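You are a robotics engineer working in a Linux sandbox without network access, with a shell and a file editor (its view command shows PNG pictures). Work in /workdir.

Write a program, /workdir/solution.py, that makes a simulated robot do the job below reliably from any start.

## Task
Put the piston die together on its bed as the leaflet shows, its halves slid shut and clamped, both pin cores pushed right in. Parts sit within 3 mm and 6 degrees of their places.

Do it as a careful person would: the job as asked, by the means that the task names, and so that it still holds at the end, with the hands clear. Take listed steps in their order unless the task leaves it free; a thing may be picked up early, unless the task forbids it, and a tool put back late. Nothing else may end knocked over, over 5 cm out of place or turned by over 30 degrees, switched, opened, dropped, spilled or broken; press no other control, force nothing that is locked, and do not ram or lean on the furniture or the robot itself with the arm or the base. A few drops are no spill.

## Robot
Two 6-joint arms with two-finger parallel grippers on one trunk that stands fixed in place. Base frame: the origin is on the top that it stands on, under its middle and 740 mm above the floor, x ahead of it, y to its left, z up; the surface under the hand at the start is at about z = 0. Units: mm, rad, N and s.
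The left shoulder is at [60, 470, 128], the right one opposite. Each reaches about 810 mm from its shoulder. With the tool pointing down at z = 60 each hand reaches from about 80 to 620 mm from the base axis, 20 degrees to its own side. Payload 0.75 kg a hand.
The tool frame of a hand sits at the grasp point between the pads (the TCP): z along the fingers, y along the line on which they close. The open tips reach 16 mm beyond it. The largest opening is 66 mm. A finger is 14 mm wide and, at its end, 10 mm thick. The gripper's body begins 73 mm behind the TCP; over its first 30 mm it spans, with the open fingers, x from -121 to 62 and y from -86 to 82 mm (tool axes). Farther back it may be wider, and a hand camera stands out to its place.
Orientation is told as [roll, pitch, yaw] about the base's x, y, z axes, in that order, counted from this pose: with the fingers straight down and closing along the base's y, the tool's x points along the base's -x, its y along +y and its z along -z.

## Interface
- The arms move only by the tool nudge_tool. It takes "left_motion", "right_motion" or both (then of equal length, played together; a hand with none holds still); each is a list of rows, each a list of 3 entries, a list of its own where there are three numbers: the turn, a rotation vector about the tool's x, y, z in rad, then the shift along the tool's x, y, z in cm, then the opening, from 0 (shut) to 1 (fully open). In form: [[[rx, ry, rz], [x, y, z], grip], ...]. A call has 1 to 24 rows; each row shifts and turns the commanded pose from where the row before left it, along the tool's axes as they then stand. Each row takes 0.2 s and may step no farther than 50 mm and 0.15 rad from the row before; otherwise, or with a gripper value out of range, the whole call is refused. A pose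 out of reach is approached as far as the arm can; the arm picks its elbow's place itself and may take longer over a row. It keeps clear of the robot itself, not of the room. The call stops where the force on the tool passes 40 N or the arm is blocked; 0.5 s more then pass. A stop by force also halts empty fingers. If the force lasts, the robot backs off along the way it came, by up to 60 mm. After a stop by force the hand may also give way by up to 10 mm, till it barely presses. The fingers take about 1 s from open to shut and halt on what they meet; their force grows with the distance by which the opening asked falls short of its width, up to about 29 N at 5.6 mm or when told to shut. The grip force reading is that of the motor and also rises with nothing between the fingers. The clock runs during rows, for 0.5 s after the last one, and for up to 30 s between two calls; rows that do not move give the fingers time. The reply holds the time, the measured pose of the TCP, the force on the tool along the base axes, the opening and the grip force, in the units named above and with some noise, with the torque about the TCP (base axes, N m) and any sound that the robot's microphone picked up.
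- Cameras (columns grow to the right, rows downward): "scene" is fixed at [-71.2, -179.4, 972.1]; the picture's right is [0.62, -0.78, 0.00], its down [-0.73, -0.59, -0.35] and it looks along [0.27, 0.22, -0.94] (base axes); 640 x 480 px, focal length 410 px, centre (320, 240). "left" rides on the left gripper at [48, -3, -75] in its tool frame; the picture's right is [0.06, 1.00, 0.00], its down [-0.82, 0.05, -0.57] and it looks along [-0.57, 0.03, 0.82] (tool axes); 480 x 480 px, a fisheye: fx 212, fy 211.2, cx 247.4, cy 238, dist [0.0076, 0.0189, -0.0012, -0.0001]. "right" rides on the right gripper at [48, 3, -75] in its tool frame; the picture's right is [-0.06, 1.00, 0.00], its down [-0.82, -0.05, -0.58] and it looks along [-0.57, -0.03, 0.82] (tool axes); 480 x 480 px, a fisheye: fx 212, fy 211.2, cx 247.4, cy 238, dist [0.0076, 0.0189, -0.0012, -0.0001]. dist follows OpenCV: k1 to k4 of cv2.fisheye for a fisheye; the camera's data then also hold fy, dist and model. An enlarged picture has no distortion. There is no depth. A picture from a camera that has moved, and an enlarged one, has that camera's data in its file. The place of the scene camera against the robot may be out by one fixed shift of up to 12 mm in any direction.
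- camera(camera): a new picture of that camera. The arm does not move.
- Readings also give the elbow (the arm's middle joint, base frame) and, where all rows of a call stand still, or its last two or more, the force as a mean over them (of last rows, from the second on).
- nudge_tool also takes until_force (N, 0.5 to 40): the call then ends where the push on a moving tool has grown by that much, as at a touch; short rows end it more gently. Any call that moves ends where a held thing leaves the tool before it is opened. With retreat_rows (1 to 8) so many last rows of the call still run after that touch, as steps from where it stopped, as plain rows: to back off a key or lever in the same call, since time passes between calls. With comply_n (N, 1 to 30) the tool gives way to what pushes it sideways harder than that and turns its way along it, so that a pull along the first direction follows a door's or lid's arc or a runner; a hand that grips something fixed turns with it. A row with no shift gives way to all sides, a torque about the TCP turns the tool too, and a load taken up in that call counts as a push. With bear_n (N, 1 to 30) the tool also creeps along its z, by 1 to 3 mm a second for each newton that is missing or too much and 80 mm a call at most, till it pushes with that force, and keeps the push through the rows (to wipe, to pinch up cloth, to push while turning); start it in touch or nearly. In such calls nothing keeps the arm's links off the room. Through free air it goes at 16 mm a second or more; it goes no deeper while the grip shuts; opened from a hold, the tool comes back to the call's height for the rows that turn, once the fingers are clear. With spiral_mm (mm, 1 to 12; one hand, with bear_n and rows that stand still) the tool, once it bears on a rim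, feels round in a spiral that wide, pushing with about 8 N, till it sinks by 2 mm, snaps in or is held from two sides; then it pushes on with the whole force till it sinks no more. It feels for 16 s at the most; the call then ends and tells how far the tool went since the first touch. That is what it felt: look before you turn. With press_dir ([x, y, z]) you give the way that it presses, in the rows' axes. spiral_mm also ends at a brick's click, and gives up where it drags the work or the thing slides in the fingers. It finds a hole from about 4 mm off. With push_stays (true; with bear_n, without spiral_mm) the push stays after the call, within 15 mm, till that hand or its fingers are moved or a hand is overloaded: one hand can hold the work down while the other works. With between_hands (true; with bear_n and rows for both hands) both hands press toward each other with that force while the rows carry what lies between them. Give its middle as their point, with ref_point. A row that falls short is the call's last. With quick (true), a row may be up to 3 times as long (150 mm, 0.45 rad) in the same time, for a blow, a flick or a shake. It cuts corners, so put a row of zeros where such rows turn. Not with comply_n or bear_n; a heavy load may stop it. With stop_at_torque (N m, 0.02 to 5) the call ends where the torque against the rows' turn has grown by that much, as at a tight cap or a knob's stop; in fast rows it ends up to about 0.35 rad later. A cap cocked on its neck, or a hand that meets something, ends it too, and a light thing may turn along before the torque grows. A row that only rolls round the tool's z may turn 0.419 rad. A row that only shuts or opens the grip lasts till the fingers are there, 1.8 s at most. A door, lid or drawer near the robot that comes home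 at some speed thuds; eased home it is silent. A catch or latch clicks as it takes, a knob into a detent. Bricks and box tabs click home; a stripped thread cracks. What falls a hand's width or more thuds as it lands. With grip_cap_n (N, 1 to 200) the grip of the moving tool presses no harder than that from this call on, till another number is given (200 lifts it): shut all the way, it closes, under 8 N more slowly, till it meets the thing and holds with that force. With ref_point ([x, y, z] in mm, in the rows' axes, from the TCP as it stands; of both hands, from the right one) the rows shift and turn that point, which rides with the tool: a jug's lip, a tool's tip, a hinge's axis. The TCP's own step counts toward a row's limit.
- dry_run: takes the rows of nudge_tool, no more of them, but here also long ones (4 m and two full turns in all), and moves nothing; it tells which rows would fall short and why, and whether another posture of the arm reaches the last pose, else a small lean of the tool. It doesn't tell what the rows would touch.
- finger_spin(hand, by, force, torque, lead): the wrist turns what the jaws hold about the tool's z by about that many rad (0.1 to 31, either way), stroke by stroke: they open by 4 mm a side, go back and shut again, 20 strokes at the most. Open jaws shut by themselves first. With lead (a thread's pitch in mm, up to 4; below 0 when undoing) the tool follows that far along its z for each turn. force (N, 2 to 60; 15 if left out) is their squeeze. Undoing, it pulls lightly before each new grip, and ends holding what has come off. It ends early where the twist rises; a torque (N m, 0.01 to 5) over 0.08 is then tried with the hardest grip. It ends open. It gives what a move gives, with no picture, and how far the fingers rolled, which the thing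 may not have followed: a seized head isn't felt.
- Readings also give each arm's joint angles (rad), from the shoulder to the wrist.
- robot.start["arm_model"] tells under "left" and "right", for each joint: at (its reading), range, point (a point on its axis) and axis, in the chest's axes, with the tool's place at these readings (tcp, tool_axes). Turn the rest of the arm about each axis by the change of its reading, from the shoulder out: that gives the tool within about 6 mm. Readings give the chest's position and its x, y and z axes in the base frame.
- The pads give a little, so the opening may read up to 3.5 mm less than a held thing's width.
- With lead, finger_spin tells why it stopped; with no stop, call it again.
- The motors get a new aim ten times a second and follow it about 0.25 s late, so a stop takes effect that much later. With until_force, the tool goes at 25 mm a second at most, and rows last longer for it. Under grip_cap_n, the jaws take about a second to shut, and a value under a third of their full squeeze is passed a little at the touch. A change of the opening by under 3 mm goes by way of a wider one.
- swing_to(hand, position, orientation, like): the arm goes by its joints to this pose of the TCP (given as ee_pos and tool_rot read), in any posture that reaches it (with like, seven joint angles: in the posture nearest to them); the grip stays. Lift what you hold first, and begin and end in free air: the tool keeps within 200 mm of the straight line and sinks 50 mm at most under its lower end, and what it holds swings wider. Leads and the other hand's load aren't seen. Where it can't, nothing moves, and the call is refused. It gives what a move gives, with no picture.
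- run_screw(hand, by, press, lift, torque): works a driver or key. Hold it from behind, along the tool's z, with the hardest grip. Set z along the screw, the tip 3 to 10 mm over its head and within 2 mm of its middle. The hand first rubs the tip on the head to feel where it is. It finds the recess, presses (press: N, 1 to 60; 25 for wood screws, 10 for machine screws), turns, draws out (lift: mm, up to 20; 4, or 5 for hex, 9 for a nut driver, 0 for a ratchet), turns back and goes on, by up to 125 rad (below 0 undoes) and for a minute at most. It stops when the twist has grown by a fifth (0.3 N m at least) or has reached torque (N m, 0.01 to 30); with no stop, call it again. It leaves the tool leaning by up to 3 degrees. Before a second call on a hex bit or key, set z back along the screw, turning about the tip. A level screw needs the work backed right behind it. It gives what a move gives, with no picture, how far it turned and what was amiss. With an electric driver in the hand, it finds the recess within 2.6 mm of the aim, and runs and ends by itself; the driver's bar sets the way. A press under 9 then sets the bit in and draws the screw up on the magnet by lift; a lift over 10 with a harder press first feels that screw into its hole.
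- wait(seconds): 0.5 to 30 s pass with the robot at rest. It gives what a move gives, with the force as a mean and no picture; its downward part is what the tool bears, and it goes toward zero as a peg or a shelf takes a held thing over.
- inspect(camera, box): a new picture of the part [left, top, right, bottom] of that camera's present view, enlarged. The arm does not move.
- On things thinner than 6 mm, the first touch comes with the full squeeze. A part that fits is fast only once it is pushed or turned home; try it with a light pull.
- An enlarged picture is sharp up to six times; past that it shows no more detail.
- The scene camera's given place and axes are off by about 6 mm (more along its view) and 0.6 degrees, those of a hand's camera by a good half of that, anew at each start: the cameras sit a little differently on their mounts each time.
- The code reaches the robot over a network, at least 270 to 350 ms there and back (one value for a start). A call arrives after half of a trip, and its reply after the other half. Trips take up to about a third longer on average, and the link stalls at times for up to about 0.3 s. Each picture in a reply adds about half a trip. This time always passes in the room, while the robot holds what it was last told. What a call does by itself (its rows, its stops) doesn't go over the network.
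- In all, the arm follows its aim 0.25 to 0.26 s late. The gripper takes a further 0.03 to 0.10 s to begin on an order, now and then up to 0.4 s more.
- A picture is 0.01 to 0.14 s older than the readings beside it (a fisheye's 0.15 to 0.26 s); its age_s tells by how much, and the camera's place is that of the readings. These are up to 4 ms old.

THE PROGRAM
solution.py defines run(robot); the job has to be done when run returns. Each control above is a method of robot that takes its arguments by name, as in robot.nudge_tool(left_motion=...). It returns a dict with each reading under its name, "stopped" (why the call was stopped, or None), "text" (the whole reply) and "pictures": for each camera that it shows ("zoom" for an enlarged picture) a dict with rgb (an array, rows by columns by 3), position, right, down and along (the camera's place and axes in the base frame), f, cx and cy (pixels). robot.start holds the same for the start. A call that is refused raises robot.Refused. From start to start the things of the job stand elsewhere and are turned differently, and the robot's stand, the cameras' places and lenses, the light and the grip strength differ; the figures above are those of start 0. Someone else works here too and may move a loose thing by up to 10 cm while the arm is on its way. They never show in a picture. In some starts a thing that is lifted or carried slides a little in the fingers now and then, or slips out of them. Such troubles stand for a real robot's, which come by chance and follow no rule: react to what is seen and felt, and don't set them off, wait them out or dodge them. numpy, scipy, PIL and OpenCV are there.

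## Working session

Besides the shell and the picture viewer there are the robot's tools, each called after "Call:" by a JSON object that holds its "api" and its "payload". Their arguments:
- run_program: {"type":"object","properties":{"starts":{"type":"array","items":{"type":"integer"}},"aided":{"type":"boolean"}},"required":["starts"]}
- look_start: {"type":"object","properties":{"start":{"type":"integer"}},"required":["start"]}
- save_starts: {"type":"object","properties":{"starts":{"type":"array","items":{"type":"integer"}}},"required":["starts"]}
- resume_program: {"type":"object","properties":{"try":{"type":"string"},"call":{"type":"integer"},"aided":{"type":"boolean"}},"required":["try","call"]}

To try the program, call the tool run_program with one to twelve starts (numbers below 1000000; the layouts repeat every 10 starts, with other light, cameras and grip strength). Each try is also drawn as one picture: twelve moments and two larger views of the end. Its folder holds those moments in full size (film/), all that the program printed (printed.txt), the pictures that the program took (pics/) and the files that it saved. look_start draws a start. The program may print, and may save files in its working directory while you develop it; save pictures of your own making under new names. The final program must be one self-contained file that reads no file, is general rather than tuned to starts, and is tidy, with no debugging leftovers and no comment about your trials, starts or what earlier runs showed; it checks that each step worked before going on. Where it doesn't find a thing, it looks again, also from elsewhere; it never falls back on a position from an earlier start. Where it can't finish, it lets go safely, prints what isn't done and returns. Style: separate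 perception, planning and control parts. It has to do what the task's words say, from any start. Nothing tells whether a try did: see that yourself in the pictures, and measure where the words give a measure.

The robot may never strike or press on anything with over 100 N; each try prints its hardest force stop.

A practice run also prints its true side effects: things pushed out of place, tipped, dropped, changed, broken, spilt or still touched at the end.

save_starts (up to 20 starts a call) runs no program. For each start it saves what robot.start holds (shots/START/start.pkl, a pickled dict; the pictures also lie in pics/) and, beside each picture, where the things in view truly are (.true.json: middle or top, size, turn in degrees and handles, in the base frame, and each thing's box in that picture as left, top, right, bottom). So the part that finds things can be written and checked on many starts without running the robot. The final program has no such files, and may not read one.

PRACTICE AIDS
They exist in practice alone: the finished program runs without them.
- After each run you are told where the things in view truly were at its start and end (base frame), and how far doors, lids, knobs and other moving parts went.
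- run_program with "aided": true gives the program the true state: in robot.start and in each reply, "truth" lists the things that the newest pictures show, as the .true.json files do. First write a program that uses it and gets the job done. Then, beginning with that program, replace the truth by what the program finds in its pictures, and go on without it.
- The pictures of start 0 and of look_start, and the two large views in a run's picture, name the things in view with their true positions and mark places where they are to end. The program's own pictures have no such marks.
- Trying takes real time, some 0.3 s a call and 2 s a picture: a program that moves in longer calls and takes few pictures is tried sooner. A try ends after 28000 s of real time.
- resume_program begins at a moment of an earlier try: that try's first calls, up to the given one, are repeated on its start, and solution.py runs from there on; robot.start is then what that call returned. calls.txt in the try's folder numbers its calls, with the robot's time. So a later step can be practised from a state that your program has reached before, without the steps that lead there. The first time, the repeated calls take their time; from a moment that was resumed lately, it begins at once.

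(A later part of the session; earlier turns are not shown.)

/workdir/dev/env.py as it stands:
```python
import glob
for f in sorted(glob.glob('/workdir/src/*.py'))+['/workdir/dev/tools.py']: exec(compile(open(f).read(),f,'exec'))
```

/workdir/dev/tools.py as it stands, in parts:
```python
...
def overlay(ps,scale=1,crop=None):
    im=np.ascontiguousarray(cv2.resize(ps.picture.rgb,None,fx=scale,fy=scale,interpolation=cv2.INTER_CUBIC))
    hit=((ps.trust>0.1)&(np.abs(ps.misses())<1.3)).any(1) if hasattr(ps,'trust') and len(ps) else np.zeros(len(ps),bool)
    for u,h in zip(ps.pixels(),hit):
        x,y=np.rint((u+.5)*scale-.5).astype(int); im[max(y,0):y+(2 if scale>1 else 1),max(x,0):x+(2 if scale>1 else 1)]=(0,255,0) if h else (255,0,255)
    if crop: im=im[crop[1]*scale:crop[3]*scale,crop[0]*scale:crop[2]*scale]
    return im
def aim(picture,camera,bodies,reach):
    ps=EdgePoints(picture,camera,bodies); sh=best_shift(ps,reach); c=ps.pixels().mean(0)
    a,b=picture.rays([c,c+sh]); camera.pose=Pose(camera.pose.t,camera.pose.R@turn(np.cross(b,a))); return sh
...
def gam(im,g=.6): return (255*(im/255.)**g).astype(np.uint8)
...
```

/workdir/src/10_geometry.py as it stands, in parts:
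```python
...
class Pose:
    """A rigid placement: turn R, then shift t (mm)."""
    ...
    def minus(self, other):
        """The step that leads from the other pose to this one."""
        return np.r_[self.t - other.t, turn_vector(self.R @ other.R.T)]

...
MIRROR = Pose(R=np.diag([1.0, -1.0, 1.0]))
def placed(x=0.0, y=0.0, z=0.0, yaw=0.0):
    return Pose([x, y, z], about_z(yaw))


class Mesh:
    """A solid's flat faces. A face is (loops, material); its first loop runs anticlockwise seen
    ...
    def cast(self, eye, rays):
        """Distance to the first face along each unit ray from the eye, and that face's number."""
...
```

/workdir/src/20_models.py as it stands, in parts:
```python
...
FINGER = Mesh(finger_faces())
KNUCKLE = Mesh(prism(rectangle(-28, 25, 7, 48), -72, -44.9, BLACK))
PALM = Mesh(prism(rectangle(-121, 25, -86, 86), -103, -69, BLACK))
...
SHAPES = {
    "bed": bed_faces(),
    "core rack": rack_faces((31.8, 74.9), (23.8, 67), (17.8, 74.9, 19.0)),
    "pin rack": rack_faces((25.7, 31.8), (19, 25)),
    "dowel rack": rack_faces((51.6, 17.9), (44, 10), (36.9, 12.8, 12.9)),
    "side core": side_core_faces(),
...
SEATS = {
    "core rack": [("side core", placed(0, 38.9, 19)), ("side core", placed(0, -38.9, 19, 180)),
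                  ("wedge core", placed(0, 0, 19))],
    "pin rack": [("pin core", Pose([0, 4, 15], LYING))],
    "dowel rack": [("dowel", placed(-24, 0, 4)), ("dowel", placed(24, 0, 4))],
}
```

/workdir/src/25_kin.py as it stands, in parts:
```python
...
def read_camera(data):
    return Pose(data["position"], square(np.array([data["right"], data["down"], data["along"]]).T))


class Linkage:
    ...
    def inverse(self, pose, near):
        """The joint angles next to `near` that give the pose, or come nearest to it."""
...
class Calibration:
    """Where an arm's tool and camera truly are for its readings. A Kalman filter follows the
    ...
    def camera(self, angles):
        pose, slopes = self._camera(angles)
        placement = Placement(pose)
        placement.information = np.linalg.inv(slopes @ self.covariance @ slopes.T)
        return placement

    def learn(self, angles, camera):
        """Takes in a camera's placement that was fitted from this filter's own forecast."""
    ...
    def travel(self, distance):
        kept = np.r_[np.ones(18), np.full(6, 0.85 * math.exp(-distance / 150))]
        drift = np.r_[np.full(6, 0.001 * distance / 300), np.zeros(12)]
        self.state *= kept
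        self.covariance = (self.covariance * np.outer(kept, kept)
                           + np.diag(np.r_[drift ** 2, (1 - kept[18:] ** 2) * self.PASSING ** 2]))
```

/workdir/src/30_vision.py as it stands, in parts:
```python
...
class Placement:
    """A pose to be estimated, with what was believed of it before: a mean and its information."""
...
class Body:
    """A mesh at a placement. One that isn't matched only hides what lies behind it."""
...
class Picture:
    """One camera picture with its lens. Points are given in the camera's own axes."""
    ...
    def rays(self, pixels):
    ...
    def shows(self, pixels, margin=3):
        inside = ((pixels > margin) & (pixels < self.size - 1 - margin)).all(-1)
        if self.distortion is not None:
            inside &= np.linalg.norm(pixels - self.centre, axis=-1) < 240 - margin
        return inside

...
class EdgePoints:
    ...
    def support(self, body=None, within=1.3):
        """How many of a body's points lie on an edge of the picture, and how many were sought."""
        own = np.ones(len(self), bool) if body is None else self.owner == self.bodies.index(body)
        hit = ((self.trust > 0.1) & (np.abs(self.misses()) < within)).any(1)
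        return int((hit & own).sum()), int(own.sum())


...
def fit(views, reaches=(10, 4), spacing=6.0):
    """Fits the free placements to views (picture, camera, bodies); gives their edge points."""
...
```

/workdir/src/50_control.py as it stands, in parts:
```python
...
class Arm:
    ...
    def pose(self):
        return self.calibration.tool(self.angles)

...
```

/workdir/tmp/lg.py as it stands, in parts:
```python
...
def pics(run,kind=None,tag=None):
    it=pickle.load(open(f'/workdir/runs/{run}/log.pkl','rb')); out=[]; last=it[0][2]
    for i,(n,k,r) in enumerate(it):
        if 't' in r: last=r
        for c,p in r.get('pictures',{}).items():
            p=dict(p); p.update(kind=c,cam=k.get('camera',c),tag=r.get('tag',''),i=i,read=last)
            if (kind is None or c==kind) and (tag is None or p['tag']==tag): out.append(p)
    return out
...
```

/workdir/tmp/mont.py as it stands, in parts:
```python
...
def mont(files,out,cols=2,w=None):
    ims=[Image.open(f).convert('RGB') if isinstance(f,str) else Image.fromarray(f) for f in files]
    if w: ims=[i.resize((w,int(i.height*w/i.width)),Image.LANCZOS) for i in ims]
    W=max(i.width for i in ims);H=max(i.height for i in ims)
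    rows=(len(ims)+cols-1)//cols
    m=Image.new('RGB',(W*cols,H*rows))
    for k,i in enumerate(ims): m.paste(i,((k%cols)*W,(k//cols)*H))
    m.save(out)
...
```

Call:
{"api": "run_program", "payload": {"starts": [20,21,22,23,24,25,26,27,28,29]}}

```text
start 20: the program ran to its end; ended at 27 s after 14 calls; force stops 0; side effects: none; picture: runs/008_start20/film.png
truly, at the start (base frame, mm): side core middle [275.0, 421.0, 28.0], turned 90.0 degrees; side core middle [275.0, 319.0, 28.0], turned -90.0 degrees; wedge core middle [275.0, 370.0, 28.0], turned -90.0 degrees; left die half middle [235.0, 186.0, 24.0], turned -103.0 degrees; die clamp middle [69.0, 140.0, 17.0], turned -73.0 degrees; pin core middle [170.0, 336.0, 15.0], turned 0.0 degrees; dowel middle [206.0, -335.0, 19.0], turned -90.0 degrees; right die half middle [268.0, -101.0, 24.0], turned -106.0 degrees; die clamp middle [108.0, 283.0, 17.0], turned -94.0 degrees; pin core middle [170.0, -236.0, 15.0], turned 180.0 degrees; dowel middle [254.0, -335.0, 19.0], turned -90.0 degrees; crown die middle [368.0, -226.0, 12.0], turned -96.0 degrees; feeder sleeve middle [9.0, -105.0, 18.0], turned -66.0 degrees; foam filter middle [8.0, -162.0, 9.0], turned -98.0 degrees; pouring cup middle [41.0, -274.0, 20.0], turned -121.0 degrees; leaflet middle [509.0, 110.0, 133.0], turned -83.0 degrees
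truly, at the end (base frame, mm): side core middle [275.0, 421.0, 28.0], turned 90.0 degrees; side core middle [275.0, 319.0, 28.0], turned -90.0 degrees; wedge core middle [275.0, 370.0, 28.0], turned -90.0 degrees; left die half middle [235.0, 186.0, 24.0], turned -103.0 degrees; die clamp middle [69.0, 140.0, 17.0], turned -73.0 degrees; pin core middle [170.0, 336.0, 15.0], turned 0.0 degrees; dowel middle [206.0, -335.0, 19.0], turned -90.0 degrees; right die half middle [268.0, -101.0, 24.0], turned -106.0 degrees; die clamp middle [108.0, 283.0, 17.0], turned -94.0 degrees; pin core middle [170.0, -236.0, 15.0], turned 180.0 degrees; dowel middle [254.0, -335.0, 19.0], turned -90.0 degrees; ring insert middle [32.0, 334.0, 5.0], turned -81.0 degrees; crown die middle [368.0, -226.0, 12.0], turned -96.0 degrees; feeder sleeve middle [9.0, -105.0, 18.0], turned -66.0 degrees; foam filter middle [8.0, -162.0, 9.0], turned -98.0 degrees; pouring cup middle [41.0, -274.0, 20.0], turned -121.0 degrees
left True [0.9 0.6 1.4] [-0.36 -0.48  0.17] 65.7
left True [-0.8 -1.5 -2.7] [-0.2   1.11 -0.11] 34.9
left True [ 0.3  0.3 -0.2] [-0.09 -1.12  0.13] 14.8
right True [-0.2 -3.8 -2. ] [-0.85 -0.   -0.12] 66.0
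right True [ 2.   2.8 -3.5] [ 0.33 -0.06  0.11] 35.0
right True [ 2.4 -0.   0.7] [-0.28 -0.94  0.22] 15.0

start 21: the program ran to its end; ended at 29 s after 14 calls; force stops 0; side effects: none; picture: runs/008_start21/film.png
truly, at the start (base frame, mm): side core middle [275.0, 371.0, 28.0], turned 90.0 degrees; side core middle [275.0, 269.0, 28.0], turned -90.0 degrees; wedge core middle [275.0, 320.0, 28.0], turned -90.0 degrees; left die half middle [304.0, 185.0, 24.0], turned -96.0 degrees; die clamp middle [52.0, 81.0, 17.0], turned -101.0 degrees; pin core middle [170.0, 286.0, 15.0], turned 0.0 degrees; dowel middle [206.0, -385.0, 19.0], turned -90.0 degrees; right die half middle [333.0, -164.0, 24.0], turned -102.0 degrees; die clamp middle [-8.0, 141.0, 17.0], turned -90.0 degrees; pin core middle [170.0, -286.0, 15.0], turned 180.0 degrees; dowel middle [254.0, -385.0, 19.0], turned -90.0 degrees; ring insert middle [103.0, 224.0, 5.0], turned -122.0 degrees; crown die middle [355.0, -307.0, 12.0], turned -54.0 degrees; feeder sleeve middle [26.0, -114.0, 18.0], turned -111.0 degrees; foam filter middle [130.0, -162.0, 9.0], turned -69.0 degrees; pouring cup middle [14.0, -309.0, 20.0], turned -88.0 degrees
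truly, at the end (base frame, mm): side core middle [275.0, 371.0, 28.0], turned 90.0 degrees; side core middle [275.0, 269.0, 28.0], turned -90.0 degrees; wedge core middle [275.0, 320.0, 28.0], turned -90.0 degrees; left die half middle [304.0, 185.0, 24.0], turned -96.0 degrees; die clamp middle [52.0, 81.0, 17.0], turned -101.0 degrees; pin core middle [170.0, 286.0, 15.0], turned 0.0 degrees; dowel middle [206.0, -385.0, 19.0], turned -90.0 degrees; right die half middle [333.0, -164.0, 24.0], turned -102.0 degrees; die clamp middle [-8.0, 141.0, 17.0], turned -90.0 degrees; pin core middle [170.0, -286.0, 15.0], turned 180.0 degrees; dowel middle [254.0, -385.0, 19.0], turned -90.0 degrees; ring insert middle [103.0, 224.0, 5.0], turned -122.0 degrees; crown die middle [355.0, -307.0, 12.0], turned -54.0 degrees; feeder sleeve middle [26.0, -114.0, 18.0], turned -111.0 degrees; foam filter middle [130.0, -162.0, 9.0], turned -69.0 degrees; pouring cup middle [14.0, -309.0, 20.0], turned -88.0 degrees
left True [ 0.4  0.3 -6.3] [1.35 0.18 0.28] 66.0
left True [0.3 0.6 5.4] [-0.83 -1.1  -0.23] 35.1
left True [ 0.4 -1.8 -4.3] [ 1.08 -0.16  0.18] 14.9
right True [ 0.6  0.5 -3.8] [-0.71 -0.07 -0.23] 65.8
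right True [-0.6  0.1  1.3] [ 0.04 -0.11  0.23] 35.0
right True [-0.6  1.5 -2.2] [-0.27 -0.19 -0.07] 14.9

start 22: the program ran to its end; ended at 27 s after 14 calls; force stops 0; side effects: none; picture: runs/008_start22/film.png
truly, at the start (base frame, mm): side core middle [275.0, 421.0, 28.0], turned 90.0 degrees; side core middle [275.0, 319.0, 28.0], turned -90.0 degrees; wedge core middle [275.0, 370.0, 28.0], turned -90.0 degrees; left die half middle [237.0, 210.0, 24.0], turned -60.0 degrees; die clamp middle [85.0, 176.0, 17.0], turned -121.0 degrees; pin core middle [170.0, 336.0, 15.0], turned 0.0 degrees; dowel middle [206.0, -335.0, 19.0], turned -90.0 degrees; right die half middle [295.0, -109.0, 24.0], turned -82.0 degrees; die clamp middle [132.0, 187.0, 17.0], turned -113.0 degrees; pin core middle [170.0, -236.0, 15.0], turned 180.0 degrees; dowel middle [254.0, -335.0, 19.0], turned -90.0 degrees; ring insert middle [27.0, 300.0, 5.0], turned -85.0 degrees; crown die middle [336.0, -219.0, 12.0], turned -74.0 degrees; feeder sleeve middle [37.0, -109.0, 18.0], turned -129.0 degrees; foam filter middle [1.0, -161.0, 9.0], turned -112.0 degrees; pouring cup middle [0.0, -291.0, 20.0], turned -122.0 degrees
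truly, at the end (base frame, mm): side core middle [275.0, 421.0, 28.0], turned 90.0 degrees; side core middle [275.0, 319.0, 28.0], turned -90.0 degrees; wedge core middle [275.0, 370.0, 28.0], turned -90.0 degrees; left die half middle [237.0, 210.0, 24.0], turned -60.0 degrees; die clamp middle [85.0, 176.0, 17.0], turned -121.0 degrees; pin core middle [170.0, 336.0, 15.0], turned 0.0 degrees; dowel middle [206.0, -335.0, 19.0], turned -90.0 degrees; right die half middle [295.0, -109.0, 24.0], turned -82.0 degrees; die clamp middle [132.0, 187.0, 17.0], turned -113.0 degrees; pin core middle [170.0, -236.0, 15.0], turned 180.0 degrees; dowel middle [254.0, -335.0, 19.0], turned -90.0 degrees; ring insert middle [27.0, 300.0, 5.0], turned -85.0 degrees; crown die middle [336.0, -219.0, 12.0], turned -74.0 degrees; feeder sleeve middle [37.0, -109.0, 18.0], turned -129.0 degrees; foam filter middle [1.0, -161.0, 9.0], turned -112.0 degrees; pouring cup middle [0.0, -291.0, 20.0], turned -122.0 degrees
left True [-1.2  2.8  1.5] [-0.21 -0.23 -0.17] 66.1
left True [ 1.4 -1.7 -6.2] [-0.07  0.64  0.12] 35.1
left True [2.2 2.4 3.3] [ 0.1 -1.2 -0.1] 14.5
right True [-1.2  0.4 -3. ] [-0.27  0.08  0.11] 66.1
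right True [-0.4  0.8 -0.1] [ 0.21  0.26 -0.29] 35.0
right True [-0.  -0.4 -1.5] [-0.1  -0.56 -0.02] 15.0

start 23: the program ran to its end; ended at 27 s after 14 calls; force stops 0; side effects: none; picture: runs/008_start23/film.png
truly, at the start (base frame, mm): side core middle [275.0, 421.0, 28.0], turned 90.0 degrees; side core middle [275.0, 319.0, 28.0], turned -90.0 degrees; wedge core middle [275.0, 370.0, 28.0], turned -90.0 degrees; left die half middle [300.0, 192.0, 24.0], turned -117.0 degrees; die clamp middle [183.0, 204.0, 17.0], turned -98.0 degrees; pin core middle [170.0, 336.0, 15.0], turned 0.0 degrees; dowel middle [206.0, -335.0, 19.0], turned -90.0 degrees; right die half middle [219.0, -113.0, 24.0], turned -57.0 degrees; pin core middle [170.0, -236.0, 15.0], turned 180.0 degrees; dowel middle [254.0, -335.0, 19.0], turned -90.0 degrees; ring insert middle [121.0, 260.0, 5.0], turned -54.0 degrees; crown die middle [340.0, -249.0, 12.0], turned -66.0 degrees; feeder sleeve middle [49.0, -140.0, 18.0], turned -63.0 degrees; foam filter middle [99.0, -180.0, 9.0], turned -80.0 degrees; pouring cup middle [92.0, -257.0, 20.0], turned -66.0 degrees; leaflet middle [515.0, 152.0, 133.0], turned -91.0 degrees
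truly, at the end (base frame, mm): side core middle [275.0, 421.0, 28.0], turned 90.0 degrees; side core middle [275.0, 319.0, 28.0], turned -90.0 degrees; wedge core middle [275.0, 370.0, 28.0], turned -90.0 degrees; left die half middle [300.0, 192.0, 24.0], turned -117.0 degrees; die clamp middle [183.0, 204.0, 17.0], turned -98.0 degrees; pin core middle [170.0, 336.0, 15.0], turned 0.0 degrees; dowel middle [206.0, -335.0, 19.0], turned -90.0 degrees; right die half middle [219.0, -113.0, 24.0], turned -57.0 degrees; die clamp middle [1.0, 219.0, 17.0], turned -116.0 degrees; pin core middle [170.0, -236.0, 15.0], turned 180.0 degrees; dowel middle [254.0, -335.0, 19.0], turned -90.0 degrees; ring insert middle [121.0, 260.0, 5.0], turned -54.0 degrees; crown die middle [340.0, -249.0, 12.0], turned -66.0 degrees; feeder sleeve middle [49.0, -140.0, 18.0], turned -63.0 degrees; foam filter middle [99.0, -180.0, 9.0], turned -80.0 degrees; pouring cup middle [92.0, -257.0, 20.0], turned -66.0 degrees
left True [1.  1.1 1.2] [-0.39 -0.41  0.29] 66.2
left True [-0.2 -1.3 -3.2] [-0.07  0.64 -0.4 ] 35.3
left True [ 0.9  1.  -1.7] [ 0.3  -1.05  0.13] 14.9
right True [ 2.3 -0.5  0.9] [-0.01 -0.31  0.11] 65.9
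right True [-1.8  3.  -2.3] [ 0.31  0.66 -0.12] 34.8
right True [ 3.4 -1.7 -2.8] [-0.54 -0.78 -0.07] 15.0

start 24: the program ran to its end; ended at 28 s after 14 calls; force stops 0; side effects: none; picture: runs/008_start24/film.png
truly, at the start (base frame, mm): side core middle [275.0, 421.0, 28.0], turned 90.0 degrees; side core middle [275.0, 319.0, 28.0], turned -90.0 degrees; wedge core middle [275.0, 370.0, 28.0], turned -90.0 degrees; left die half middle [184.0, 198.0, 24.0], turned -86.0 degrees; die clamp middle [132.0, 258.0, 17.0], turned -57.0 degrees; pin core middle [170.0, 336.0, 15.0], turned 0.0 degrees; dowel middle [206.0, -335.0, 19.0], turned -90.0 degrees; right die half middle [240.0, -150.0, 24.0], turned -82.0 degrees; die clamp middle [71.0, 179.0, 17.0], turned -84.0 degrees; pin core middle [170.0, -236.0, 15.0], turned 180.0 degrees; dowel middle [254.0, -335.0, 19.0], turned -90.0 degrees; ring insert middle [45.0, 342.0, 5.0], turned -74.0 degrees; crown die middle [346.0, -245.0, 12.0], turned -113.0 degrees; feeder sleeve middle [78.0, -85.0, 18.0], turned -119.0 degrees; foam filter middle [64.0, -156.0, 9.0], turned -86.0 degrees; pouring cup middle [17.0, -271.0, 20.0], turned -117.0 degrees
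truly, at the end (base frame, mm): side core middle [275.0, 421.0, 28.0], turned 90.0 degrees; side core middle [275.0, 319.0, 28.0], turned -90.0 degrees; wedge core middle [275.0, 370.0, 28.0], turned -90.0 degrees; left die half middle [184.0, 198.0, 24.0], turned -86.0 degrees; die clamp middle [132.0, 258.0, 17.0], turned -57.0 degrees; pin core middle [170.0, 336.0, 15.0], turned 0.0 degrees; dowel middle [206.0, -335.0, 19.0], turned -90.0 degrees; right die half middle [240.0, -150.0, 24.0], turned -82.0 degrees; die clamp middle [71.0, 179.0, 17.0], turned -84.0 degrees; pin core middle [170.0, -236.0, 15.0], turned 180.0 degrees; dowel middle [254.0, -335.0, 19.0], turned -90.0 degrees; ring insert middle [45.0, 342.0, 5.0], turned -74.0 degrees; crown die middle [346.0, -245.0, 12.0], turned -113.0 degrees; feeder sleeve middle [78.0, -85.0, 18.0], turned -119.0 degrees; foam filter middle [64.0, -156.0, 9.0], turned -86.0 degrees; pouring cup middle [17.0, -271.0, 20.0], turned -117.0 degrees
left True [0.4 0.5 1. ] [ 0.01 -0.31  0.  ] 65.9
left True [-2.6  1.5 -2.2] [-0.62  0.65  0.06] 34.7
left True [ 0.7 -3.3 -0.8] [ 0.04 -1.21 -0.1 ] 14.8
right True [ 0.7 -0.2 -2.1] [-0.79 -0.17 -0.17] 65.9
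right True [-0.4  0.3 -2. ] [0.35 0.37 0.11] 35.2
right True [ 0.3 -0.  -0.6] [ 0.07 -0.94 -0.02] 14.8

start 25: the program ran to its end; ended at 30 s after 14 calls; force stops 0; side effects: none; picture: runs/008_start25/film.png
truly, at the start (base frame, mm): side core middle [275.0, 371.0, 28.0], turned 90.0 degrees; side core middle [275.0, 269.0, 28.0], turned -90.0 degrees; wedge core middle [275.0, 320.0, 28.0], turned -90.0 degrees; left die half middle [334.0, 167.0, 24.0], turned -106.0 degrees; die clamp middle [123.0, 200.0, 17.0], turned -56.0 degrees; pin core middle [170.0, 286.0, 15.0], turned 0.0 degrees; dowel middle [206.0, -385.0, 19.0], turned -90.0 degrees; right die half middle [205.0, -201.0, 24.0], turned -97.0 degrees; die clamp middle [129.0, 146.0, 17.0], turned -63.0 degrees; pin core middle [170.0, -286.0, 15.0], turned 180.0 degrees; dowel middle [254.0, -385.0, 19.0], turned -90.0 degrees; ring insert middle [20.0, 279.0, 5.0], turned -76.0 degrees; crown die middle [340.0, -246.0, 12.0], turned -91.0 degrees; feeder sleeve middle [45.0, -88.0, 18.0], turned -59.0 degrees; foam filter middle [37.0, -261.0, 9.0], turned -91.0 degrees; pouring cup middle [95.0, -292.0, 20.0], turned -86.0 degrees
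truly, at the end (base frame, mm): side core middle [275.0, 371.0, 28.0], turned 90.0 degrees; side core middle [275.0, 269.0, 28.0], turned -90.0 degrees; wedge core middle [275.0, 320.0, 28.0], turned -90.0 degrees; left die half middle [334.0, 167.0, 24.0], turned -106.0 degrees; die clamp middle [123.0, 200.0, 17.0], turned -56.0 degrees; pin core middle [170.0, 286.0, 15.0], turned 0.0 degrees; dowel middle [206.0, -385.0, 19.0], turned -90.0 degrees; right die half middle [205.0, -201.0, 24.0], turned -97.0 degrees; die clamp middle [129.0, 146.0, 17.0], turned -63.0 degrees; pin core middle [170.0, -286.0, 15.0], turned 180.0 degrees; dowel middle [254.0, -385.0, 19.0], turned -90.0 degrees; ring insert middle [20.0, 279.0, 5.0], turned -76.0 degrees; crown die middle [340.0, -246.0, 12.0], turned -91.0 degrees; feeder sleeve middle [45.0, -88.0, 18.0], turned -59.0 degrees; foam filter middle [37.0, -261.0, 9.0], turned -91.0 degrees; pouring cup middle [95.0, -292.0, 20.0], turned -86.0 degrees
left True [-0.6 -0.2 -5.4] [ 1.38 -0.07  0.23] 66.0
left True [1.7 1.3 1.2] [-0.66 -0.31  0.12] 35.1
left True [ 0.6 -0.1 -3. ] [ 0.68 -0.58 -0.39] 15.1
right True [-2.5  0.  -5. ] [-0.92 -0.15  0.11] 66.2
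right True [ 2.5  0.2 -0.2] [ 0.48  0.18 -0.29] 35.1
right True [ 2.2 -0.7  1. ] [-0.27 -0.88  0.27] 14.8

start 26: the program ran to its end; ended at 28 s after 14 calls; force stops 0; side effects: none; picture: runs/008_start26/film.png
truly, at the start (base frame, mm): side core middle [275.0, 421.0, 28.0], turned 90.0 degrees; side core middle [275.0, 319.0, 28.0], turned -90.0 degrees; wedge core middle [275.0, 370.0, 28.0], turned -90.0 degrees; left die half middle [169.0, 210.0, 24.0], turned -117.0 degrees; die clamp middle [81.0, 109.0, 17.0], turned -116.0 degrees; pin core middle [170.0, 336.0, 15.0], turned 0.0 degrees; dowel middle [206.0, -335.0, 19.0], turned -90.0 degrees; right die half middle [193.0, -116.0, 24.0], turned -51.0 degrees; die clamp middle [12.0, 235.0, 17.0], turned -93.0 degrees; pin core middle [170.0, -236.0, 15.0], turned 180.0 degrees; dowel middle [254.0, -335.0, 19.0], turned -90.0 degrees; ring insert middle [67.0, 321.0, 5.0], turned -58.0 degrees; crown die middle [357.0, -198.0, 12.0], turned -107.0 degrees; foam filter middle [59.0, -183.0, 9.0], turned -72.0 degrees; pouring cup middle [96.0, -291.0, 20.0], turned -110.0 degrees; leaflet middle [457.0, 128.0, 133.0], turned -103.0 degrees
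truly, at the end (base frame, mm): side core middle [275.0, 421.0, 28.0], turned 90.0 degrees; side core middle [275.0, 319.0, 28.0], turned -90.0 degrees; wedge core middle [275.0, 370.0, 28.0], turned -90.0 degrees; left die half middle [169.0, 210.0, 24.0], turned -117.0 degrees; die clamp middle [81.0, 109.0, 17.0], turned -116.0 degrees; pin core middle [170.0, 336.0, 15.0], turned 0.0 degrees; dowel middle [206.0, -335.0, 19.0], turned -90.0 degrees; right die half middle [193.0, -116.0, 24.0], turned -51.0 degrees; die clamp middle [12.0, 235.0, 17.0], turned -93.0 degrees; pin core middle [170.0, -236.0, 15.0], turned 180.0 degrees; dowel middle [254.0, -335.0, 19.0], turned -90.0 degrees; ring insert middle [67.0, 321.0, 5.0], turned -58.0 degrees; crown die middle [357.0, -198.0, 12.0], turned -107.0 degrees; feeder sleeve middle [57.0, -68.0, 18.0], turned -106.0 degrees; foam filter middle [59.0, -183.0, 9.0], turned -72.0 degrees; pouring cup middle [96.0, -291.0, 20.0], turned -110.0 degrees
left True [-0.9  0.9 -0.5] [ 0.08 -0.27  0.  ] 65.9
left True [ 1.1  0.4 -2. ] [-0.24  0.51  0.18] 35.0
left True [ 0.4 -0.8  0.4] [ 0.09 -1.21 -0.38] 14.8
right True [ 1.3  1.2 -3. ] [-0.61 -0.34 -0.18] 66.0
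right True [-0.4 -1.4  0.4] [-0.07 -0.15  0.11] 35.1
right True [-0.1 -0.2 -2.1] [-0.39 -0.57  0.22] 15.4

start 27: the program ran to its end; ended at 29 s after 14 calls; force stops 0; side effects: none; picture: runs/008_start27/film.png
truly, at the start (base frame, mm): side core middle [275.0, 321.0, 28.0], turned 90.0 degrees; side core middle [275.0, 219.0, 28.0], turned -90.0 degrees; wedge core middle [275.0, 270.0, 28.0], turned -90.0 degrees; left die half middle [324.0, 134.0, 24.0], turned -102.0 degrees; die clamp middle [34.0, 119.0, 17.0], turned -114.0 degrees; pin core middle [170.0, 236.0, 15.0], turned 0.0 degrees; dowel middle [206.0, -435.0, 19.0], turned -90.0 degrees; right die half middle [338.0, -133.0, 24.0], turned -129.0 degrees; die clamp middle [142.0, 152.0, 17.0], turned -88.0 degrees; pin core middle [170.0, -336.0, 15.0], turned 180.0 degrees; dowel middle [254.0, -435.0, 19.0], turned -90.0 degrees; ring insert middle [44.0, 246.0, 5.0], turned -100.0 degrees; crown die middle [358.0, -320.0, 12.0], turned -61.0 degrees; feeder sleeve middle [-13.0, -93.0, 18.0], turned -66.0 degrees; foam filter middle [140.0, -176.0, 9.0], turned -122.0 degrees; pouring cup middle [12.0, -313.0, 20.0], turned -96.0 degrees
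truly, at the end (base frame, mm): side core middle [275.0, 321.0, 28.0], turned 90.0 degrees; side core middle [275.0, 219.0, 28.0], turned -90.0 degrees; wedge core middle [275.0, 270.0, 28.0], turned -90.0 degrees; left die half middle [324.0, 134.0, 24.0], turned -102.0 degrees; die clamp middle [34.0, 119.0, 17.0], turned -114.0 degrees; pin core middle [170.0, 236.0, 15.0], turned 0.0 degrees; dowel middle [206.0, -435.0, 19.0], turned -90.0 degrees; right die half middle [338.0, -133.0, 24.0], turned -129.0 degrees; die clamp middle [142.0, 152.0, 17.0], turned -88.0 degrees; pin core middle [170.0, -336.0, 15.0], turned 180.0 degrees; dowel middle [254.0, -435.0, 19.0], turned -90.0 degrees; ring insert middle [44.0, 246.0, 5.0], turned -100.0 degrees; crown die middle [358.0, -320.0, 12.0], turned -61.0 degrees; feeder sleeve middle [-13.0, -93.0, 18.0], turned -66.0 degrees; foam filter middle [140.0, -176.0, 9.0], turned -122.0 degrees; pouring cup middle [12.0, -313.0, 20.0], turned -96.0 degrees
left True [-0.3  0.3 -5.9] [1.16 0.01 0.17] 66.2
left True [1.4 0.5 1.4] [-0.34 -0.43 -0.17] 35.0
left True [ 0.3  0.1 -2.7] [ 0.72 -0.11  0.01] 15.3
right True [ 0.5  1.3 -4.9] [-0.97 -0.17 -0.  ] 66.0
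right True [ 1.  -2.8 -0.2] [-0.16 -0.06  0.17] 35.3
right True [ 0.2 -0.8 -0.1] [ 0.04 -0.41 -0.19] 15.2

start 28: the program ran to its end; ended at 29 s after 14 calls; force stops 0; side effects: none; picture: runs/008_start28/film.png
truly, at the start (base frame, mm): side core middle [275.0, 321.0, 28.0], turned 90.0 degrees; side core middle [275.0, 219.0, 28.0], turned -90.0 degrees; wedge core middle [275.0, 270.0, 28.0], turned -90.0 degrees; left die half middle [294.0, 112.0, 24.0], turned -114.0 degrees; die clamp middle [153.0, 97.0, 17.0], turned -103.0 degrees; pin core middle [170.0, 236.0, 15.0], turned 0.0 degrees; dowel middle [206.0, -435.0, 19.0], turned -90.0 degrees; right die half middle [307.0, -226.0, 24.0], turned -85.0 degrees; die clamp middle [66.0, 196.0, 17.0], turned -78.0 degrees; pin core middle [170.0, -336.0, 15.0], turned 180.0 degrees; dowel middle [254.0, -435.0, 19.0], turned -90.0 degrees; ring insert middle [54.0, 287.0, 5.0], turned -64.0 degrees; crown die middle [268.0, -312.0, 12.0], turned -89.0 degrees; feeder sleeve middle [116.0, -161.0, 18.0], turned -113.0 degrees; foam filter middle [-1.0, -204.0, 9.0], turned -109.0 degrees; pouring cup middle [159.0, -253.0, 20.0], turned -99.0 degrees
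truly, at the end (base frame, mm): side core middle [275.0, 321.0, 28.0], turned 90.0 degrees; side core middle [275.0, 219.0, 28.0], turned -90.0 degrees; wedge core middle [275.0, 270.0, 28.0], turned -90.0 degrees; left die half middle [294.0, 112.0, 24.0], turned -114.0 degrees; die clamp middle [153.0, 97.0, 17.0], turned -103.0 degrees; pin core middle [170.0, 236.0, 15.0], turned 0.0 degrees; dowel middle [206.0, -435.0, 19.0], turned -90.0 degrees; right die half middle [307.0, -226.0, 24.0], turned -85.0 degrees; die clamp middle [66.0, 196.0, 17.0], turned -78.0 degrees; pin core middle [170.0, -336.0, 15.0], turned 180.0 degrees; dowel middle [254.0, -435.0, 19.0], turned -90.0 degrees; ring insert middle [54.0, 287.0, 5.0], turned -64.0 degrees; crown die middle [268.0, -312.0, 12.0], turned -89.0 degrees; feeder sleeve middle [116.0, -161.0, 18.0], turned -113.0 degrees; foam filter middle [-1.0, -204.0, 9.0], turned -109.0 degrees; pouring cup middle [159.0, -253.0, 20.0], turned -99.0 degrees
left True [-0.4  2.6 -8.5] [ 1.23 -0.14 -0.11] 66.0
left True [ 2.7 -2.7  2.3] [-0.22 -0.1   0.  ] 35.0
left True [ 1.3  2.  -0.6] [ 0.2  -0.49 -0.1 ] 15.1
right True [ 0.4  0.1 -4.9] [-0.58  0.09 -0.12] 65.9
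right True [-0.7  2.8 -0.2] [0.12 0.17 0.28] 35.2
right True [ 4.2 -2.3  1.6] [-0.25 -0.77 -0.01] 14.8

start 29: the program ran to its end; ended at 31 s after 14 calls; force stops 0; side effects: none; picture: runs/008_start29/film.png
truly, at the start (base frame, mm): side core middle [275.0, 371.0, 28.0], turned 90.0 degrees; side core middle [275.0, 269.0, 28.0], turned -90.0 degrees; wedge core middle [275.0, 320.0, 28.0], turned -90.0 degrees; left die half middle [181.0, 186.0, 24.0], turned -81.0 degrees; die clamp middle [11.0, 130.0, 17.0], turned -71.0 degrees; pin core middle [170.0, 286.0, 15.0], turned 0.0 degrees; dowel middle [206.0, -385.0, 19.0], turned -90.0 degrees; right die half middle [211.0, -169.0, 24.0], turned -81.0 degrees; die clamp middle [89.0, 276.0, 17.0], turned -67.0 degrees; pin core middle [170.0, -286.0, 15.0], turned 180.0 degrees; dowel middle [254.0, -385.0, 19.0], turned -90.0 degrees; ring insert middle [14.0, 276.0, 5.0], turned -119.0 degrees; crown die middle [316.0, -291.0, 12.0], turned -115.0 degrees; feeder sleeve middle [70.0, -37.0, 18.0], turned -101.0 degrees; foam filter middle [75.0, -228.0, 9.0], turned -90.0 degrees; pouring cup middle [11.0, -238.0, 20.0], turned -77.0 degrees
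truly, at the end (base frame, mm): side core middle [275.0, 371.0, 28.0], turned 90.0 degrees; side core middle [275.0, 269.0, 28.0], turned -90.0 degrees; wedge core middle [275.0, 320.0, 28.0], turned -90.0 degrees; left die half middle [181.0, 186.0, 24.0], turned -81.0 degrees; die clamp middle [11.0, 130.0, 17.0], turned -71.0 degrees; pin core middle [170.0, 286.0, 15.0], turned 0.0 degrees; dowel middle [206.0, -385.0, 19.0], turned -90.0 degrees; right die half middle [211.0, -169.0, 24.0], turned -81.0 degrees; die clamp middle [89.0, 276.0, 17.0], turned -67.0 degrees; pin core middle [170.0, -286.0, 15.0], turned 180.0 degrees; dowel middle [254.0, -385.0, 19.0], turned -90.0 degrees; ring insert middle [14.0, 276.0, 5.0], turned -119.0 degrees; crown die middle [316.0, -291.0, 12.0], turned -115.0 degrees; feeder sleeve middle [70.0, -37.0, 18.0], turned -101.0 degrees; foam filter middle [75.0, -228.0, 9.0], turned -90.0 degrees; pouring cup middle [11.0, -238.0, 20.0], turned -77.0 degrees
left True [-1.5  0.  -6.4] [ 1.32 -0.23  0.29] 66.1
left True [ 1.8 -0.3  3.2] [-0.47 -0.13 -0.17] 35.0
left True [ 1.5  0.6 -3.3] [ 0.4  -0.63 -0.1 ] 14.7
right True [-1.1  0.6 -5.5] [-0.74  0.03 -0.12] 65.9
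right True [0.9 0.6 0.6] [0.   0.   0.11] 35.0
right True [ 1.6  0.8 -0.5] [-0.16 -0.26 -0.01] 15.0
```

```bash
cd /workdir; python - <<'E'
exec(open('dev/env.py').read())
ims=[]
for st in (20,26,27):
    P=[p for p in pics(f'008_start{st}') if p['i']>0]
    ims+=[p['rgb'] for p in P]
mont(ims,'tmp/a.png',6,320)
E
```

```text
(no output)
```

View /workdir/tmp/a.png

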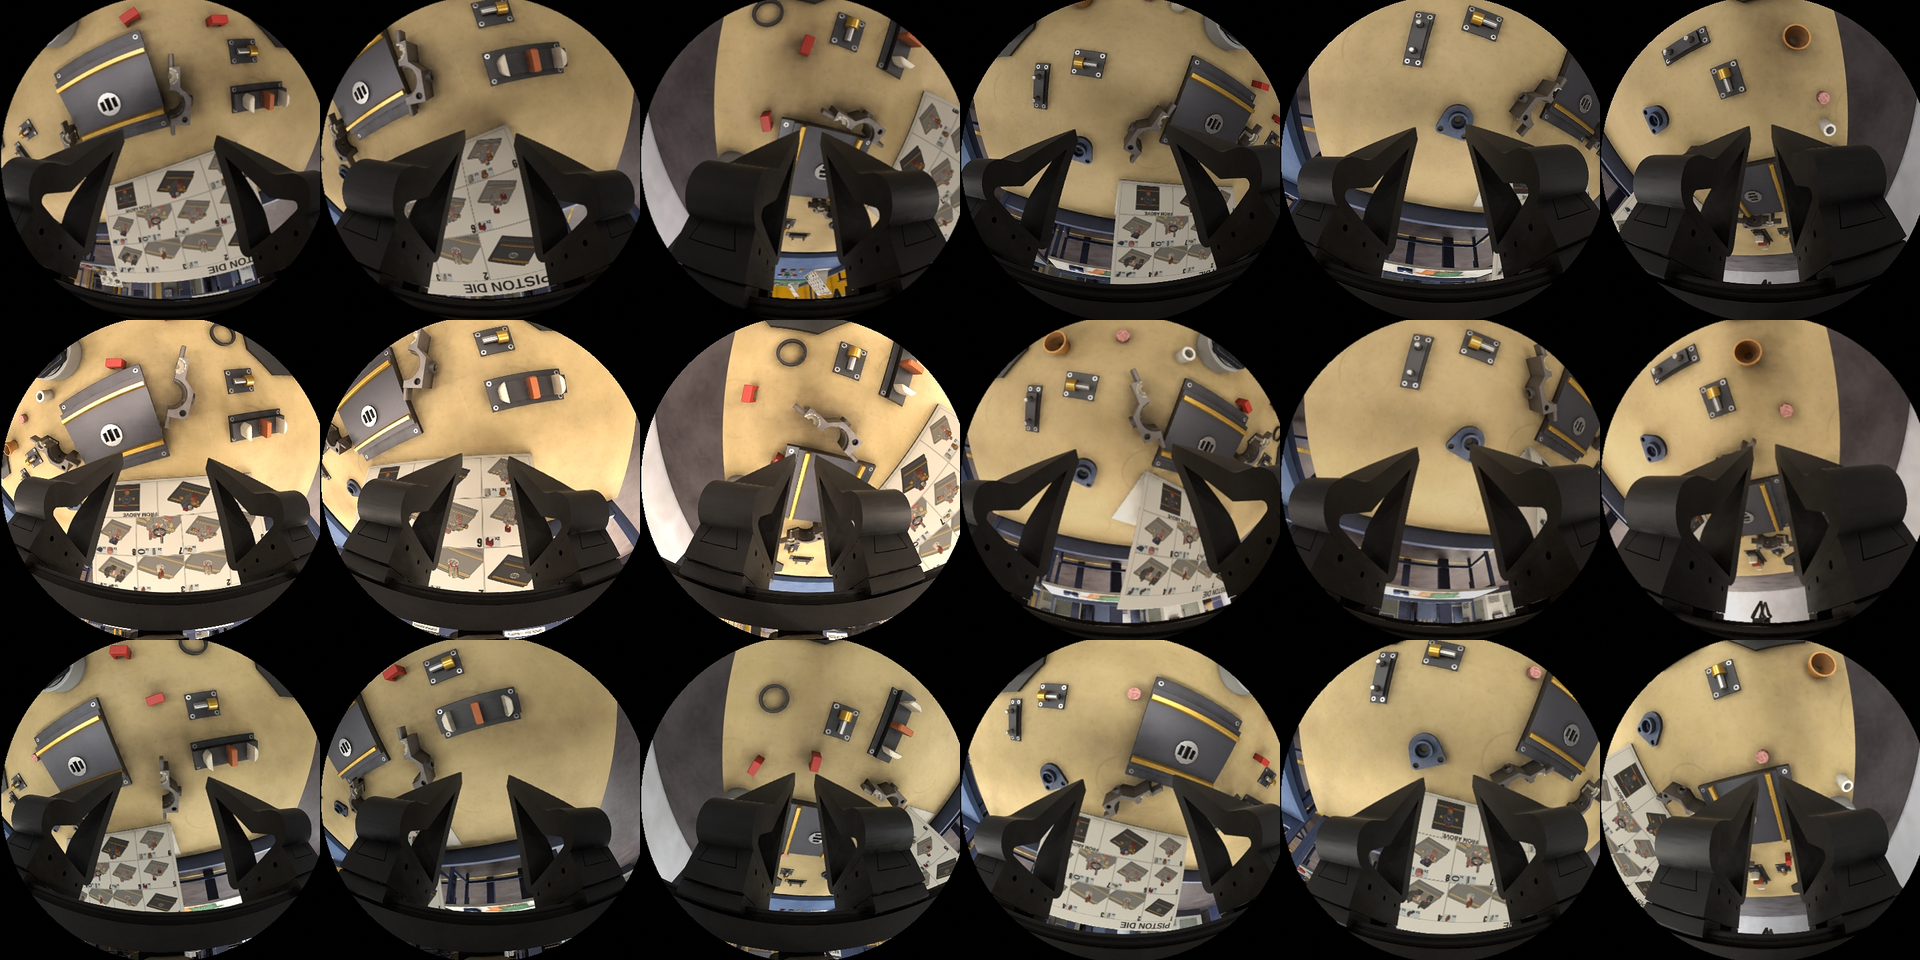

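```bash
cd /workdir; cat > dev/truth.py <<'E'
import json,pickle
MESH={k:Mesh(v) for k,v in SHAPES.items()}
def true_poses(start,T=None):
    T=T or json.load(open(f'/workdir/shots/{start%10}/pics/000_scene.true.json'))['things']; dy=T[2]['centre'][1]-320; out=[]
    out.append(('bed',placed(210,dy)))
    for n,p in (('core rack',placed(275,320+dy)),('pin rack',placed(170,286+dy)),('pin rack',placed(170,-286+dy,0,180)),('dowel rack',placed(230,-385+dy))):
        out.append((n,p)); out+=[(k,p@s) for k,s in SEATS[n]]
    for t in T:
        n=t['name']; x,y,z=t['centre']; yaw=t['yaw']+90
        if n=='left die half': out.append(('left half',placed(x,y,0,yaw)@Pose([12,-22,0])))
        elif n=='right die half': out.append(('right half',placed(x,y,0,yaw)@Pose([12,22,0])))
        elif n=='die clamp': out.append(('clamp',placed(x,y,0,yaw)))
        elif n=='crown die': out.append((n,placed(x,y,0,yaw)@Pose([-5,0,0])))
        elif n in SHAPES and n not in('side core','wedge core','pin core','dowel'): out.append((n,placed(x,y,0,yaw)))
    return out
def grip_bodies(gap,pl,off=Pose(),matched=False):
    out=[]
    for m in (Pose(),MIRROR):
        o=off@m@Pose([0,gap/2,0]); out+=[Body(FINGER,pl,matched,o),Body(KNUCKLE,pl,False,o)]
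    return out+[Body(PALM,pl,False,off)]
E
cat > tmp/t9.py <<'E'
exec(open('dev/env.py').read()); exec(open('dev/truth.py').read())
data=[]; ims=[]
for st in range(20,30):
    run=f'008_start{st}'; S=pickle.load(open(f'runs/{run}/log.pkl','rb'))[0][2]
    W=[Body(MESH[n],Placement(p)) for n,p in true_poses(st)]
    for h in ('left','right'):
        C=Calibration(S,h)
        for p in pics(run,h):
            if p['i']==0: continue
            pc=Picture(p); q=C.linkage.inverse(read_camera(p)@C.mount.inverse,np.array(p['read'][h+'_joint angles'])[C.linkage.moving]); C.travel(200)
            cam=C.camera(q); bodies=W+grip_bodies(p['read'][h+'_finger_gap'],cam,C.mount.inverse)
            aim(pc,cam,bodies,35); ps=fit([(pc,cam,bodies)],(16,10,5,3),4)[0]; s=ps.support(); d=cam.pose.minus(cam.prior)
            print(st,h,s,d[:3],np.degrees(d[3:]))
            if s[0]>.6*s[1]: C.learn(q,cam)
            u=np.stack(np.meshgrid(np.arange(0,480,2),np.arange(0,480,2)),-1).reshape(-1,2); rays=pc.rays(u)@cam.pose.R.T
            depth,own,nrm,mat=cast(bodies,cam.pose.t,rays); g=cam.pose.t+rays*(-cam.pose.t[2]/np.minimum(rays[:,2],-1e-3))[:,None]
            data.append(dict(st=st,h=h,rgb=p['rgb'],own=own.reshape(240,240),mat=mat.reshape(240,240),nz=nrm[:,2].reshape(240,240),g=g.reshape(240,240,3),ok=pc.shows(u,8).reshape(240,240),n=len(W),cam=(cam.pose.t,cam.pose.R),s=s))
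            if st==20: im=overlay(ps); m=cv2.resize((own>=len(W)).reshape(240,240).astype(np.uint8),(480,480)); im[cv2.Canny(m*255,50,50)>0]=(0,255,255); ims.append(gam(im,.7))
pickle.dump(data,open('tmp/colours.pkl','wb')); mont(ims,'tmp/a.png',3)
E
time python tmp/t9.py
```

```text
20 left (926, 1080) [ 2.5  -2.73 -2.54] [ 1.91 -2.62  0.84]
20 left (683, 802) [-0.33 -1.59 -0.83] [ 0.15  0.18 -0.08]
20 left (733, 905) [-0.4   2.7   1.05] [ 0.08  0.3  -0.13]
20 right (742, 887) [0.52 6.52 1.02] [ 0.13 -0.68 -1.95]
20 right (645, 747) [-0.81  0.59 -0.22] [-0.1  -0.08 -0.03]
20 right (728, 859) [-2.71  0.2   1.12] [-0.03  0.26  0.1 ]
21 left (854, 1051) [-7.04 -9.08 -3.58] [-0.28 -2.53  0.06]
21 left (639, 751) [-1.57  0.8   0.46] [ 0.27 -0.32 -0.05]
21 left (661, 805) [1.21 0.78 0.08] [0.37 0.1  0.07]
21 right (774, 905) [-2.17  4.47  4.32] [-1.56 -0.8  -2.42]
21 right (684, 783) [-1.77 -2.06  1.17] [ 0.44 -0.35 -0.07]
21 right (728, 870) [ 3.23 -4.69  0.42] [-0.45  0.11  0.1 ]
22 left (146, 1048) [-8.35 11.03 -2.62] [-5.44 -0.81 -0.85]
22 left (172, 775) [-9.16 11.74  3.19] [ 1.28 -5.16  0.57]
22 left (191, 934) [ -6.64 -13.92   1.85] [11.42 -6.24  7.7 ]
22 right (730, 922) [-1.37 -7.7   8.88] [-0.06  3.76 -1.47]
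22 right (697, 820) [-1.71 -0.17 -0.39] [ 0.42 -0.14 -0.18]
22 right (647, 817) [ 2.42 -5.68  0.23] [0.01 0.06 0.01]
23 left (959, 1195) [-6.25 -4.15  1.98] [-1.52 -0.24 -0.02]
23 left (780, 972) [-0.65  1.18 -0.14] [-0.01  0.03  0.02]
23 left (775, 972) [-1.01  1.15  0.81] [-0.05  0.04  0.05]
23 right (819, 1000) [-0.89 10.71 -2.07] [-1.81 -6.14  1.12]
23 right (606, 698) [-1.67  0.34  0.23] [-0.48 -0.11  0.03]
23 right (729, 892) [ 2.08 -0.02  1.53] [-0.75  0.46  0.06]
24 left (880, 1068) [ 2.75  0.61 10.78] [0.3  2.81 0.87]
24 left (862, 1025) [-0.61  0.24  0.02] [-0.3   0.09  0.03]
24 left (756, 975) [-1.11  5.81  1.48] [-0.27  0.33 -0.04]
24 right (778, 927) [ -1.03   3.37 -11.97] [-1.77 -3.79 -0.42]
24 right (614, 723) [-0.11  1.53  1.01] [-0.1  -0.14  0.03]
24 right (717, 911) [ 2.66  2.52 -1.19] [-0.81 -0.1   0.05]
25 left (836, 994) [-1.76  3.63  0.27] [ 0.68 -0.73  1.94]
25 left (622, 723) [ 1.96 -0.97  0.64] [-0.04  0.38  0.02]
25 left (774, 973) [4.83 0.9  1.  ] [ 0.13  0.15 -0.04]
25 right (772, 929) [-3.86  3.3   4.38] [ 0.43 -0.23  2.65]
25 right (767, 850) [-3.33 -1.53  0.44] [-0.17 -0.39  0.07]
25 right (667, 821) [-0.16 -3.96  0.87] [0.05 0.44 0.1 ]
26 left (1002, 1134) [-1.22  6.79  6.6 ] [1.34 0.6  0.17]
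26 left (733, 819) [1.28 0.02 1.16] [-0.2   0.39  0.03]
26 left (860, 986) [3.18 4.   0.  ] [ 0.06 -0.12 -0.  ]
26 right (874, 1079) [-0.33  4.15  0.16] [ 1.93  1.57 -0.77]
26 right (617, 733) [-1.35 -0.74 -0.96] [-0.19 -0.42 -0.04]
26 right (673, 826) [-3.67  4.05  1.27] [-0.03  0.23  0.08]
27 left (842, 973) [-8.4  -3.47  3.23] [-0.45 -1.72  1.3 ]
27 left (657, 750) [1.28 1.17 0.15] [0.32 0.13 0.  ]
27 left (754, 888) [2.36 0.79 0.38] [ 0.17 -0.09  0.06]
27 right (819, 919) [ 2.07 -3.16 -3.74] [-2.79 -1.26 -1.06]
27 right (690, 780) [-0.34  0.61  1.27] [ 0.24 -0.33  0.03]
27 right (597, 776) [ 4.67 -3.24 -0.69] [-0.36 -0.14  0.1 ]
28 left (865, 1021) [-8.28 -5.06  6.06] [-1.72  0.28  2.37]
28 left (717, 832) [-0.92  1.39 -0.54] [0.12 0.07 0.05]
28 left (681, 848) [-1.    5.36  1.12] [-0.03 -0.04 -0.05]
28 right (891, 1034) [-8.48  1.39  1.93] [ 4.59  2.23 -2.03]
28 right (967, 1120) [-2.85 -2.16 -1.29] [ 0.09 -0.43 -0.1 ]
28 right (711, 874) [ 0.46 -0.63  1.85] [0.05 0.63 0.07]
29 left (850, 1009) [ 2.31 -2.19 -0.2 ] [-0.25 -0.03 -1.5 ]
29 left (669, 762) [ 0.07 -1.35 -0.43] [-0.11  0.3  -0.07]
29 left (763, 950) [-3.43 -1.43  0.38] [-0.05  0.29  0.1 ]
29 right (866, 1019) [-1.47  4.14 -4.16] [-0.88 -1.03 -1.97]
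29 right (718, 785) [-1.08  0.49  0.78] [0.04 0.05 0.  ]
29 right (719, 882) [ 0.16 -1.55 -0.49] [-0.54 -0.01  0.13]
real	0m36.516s
user	1m9.578s
sys	0m0.839s
```

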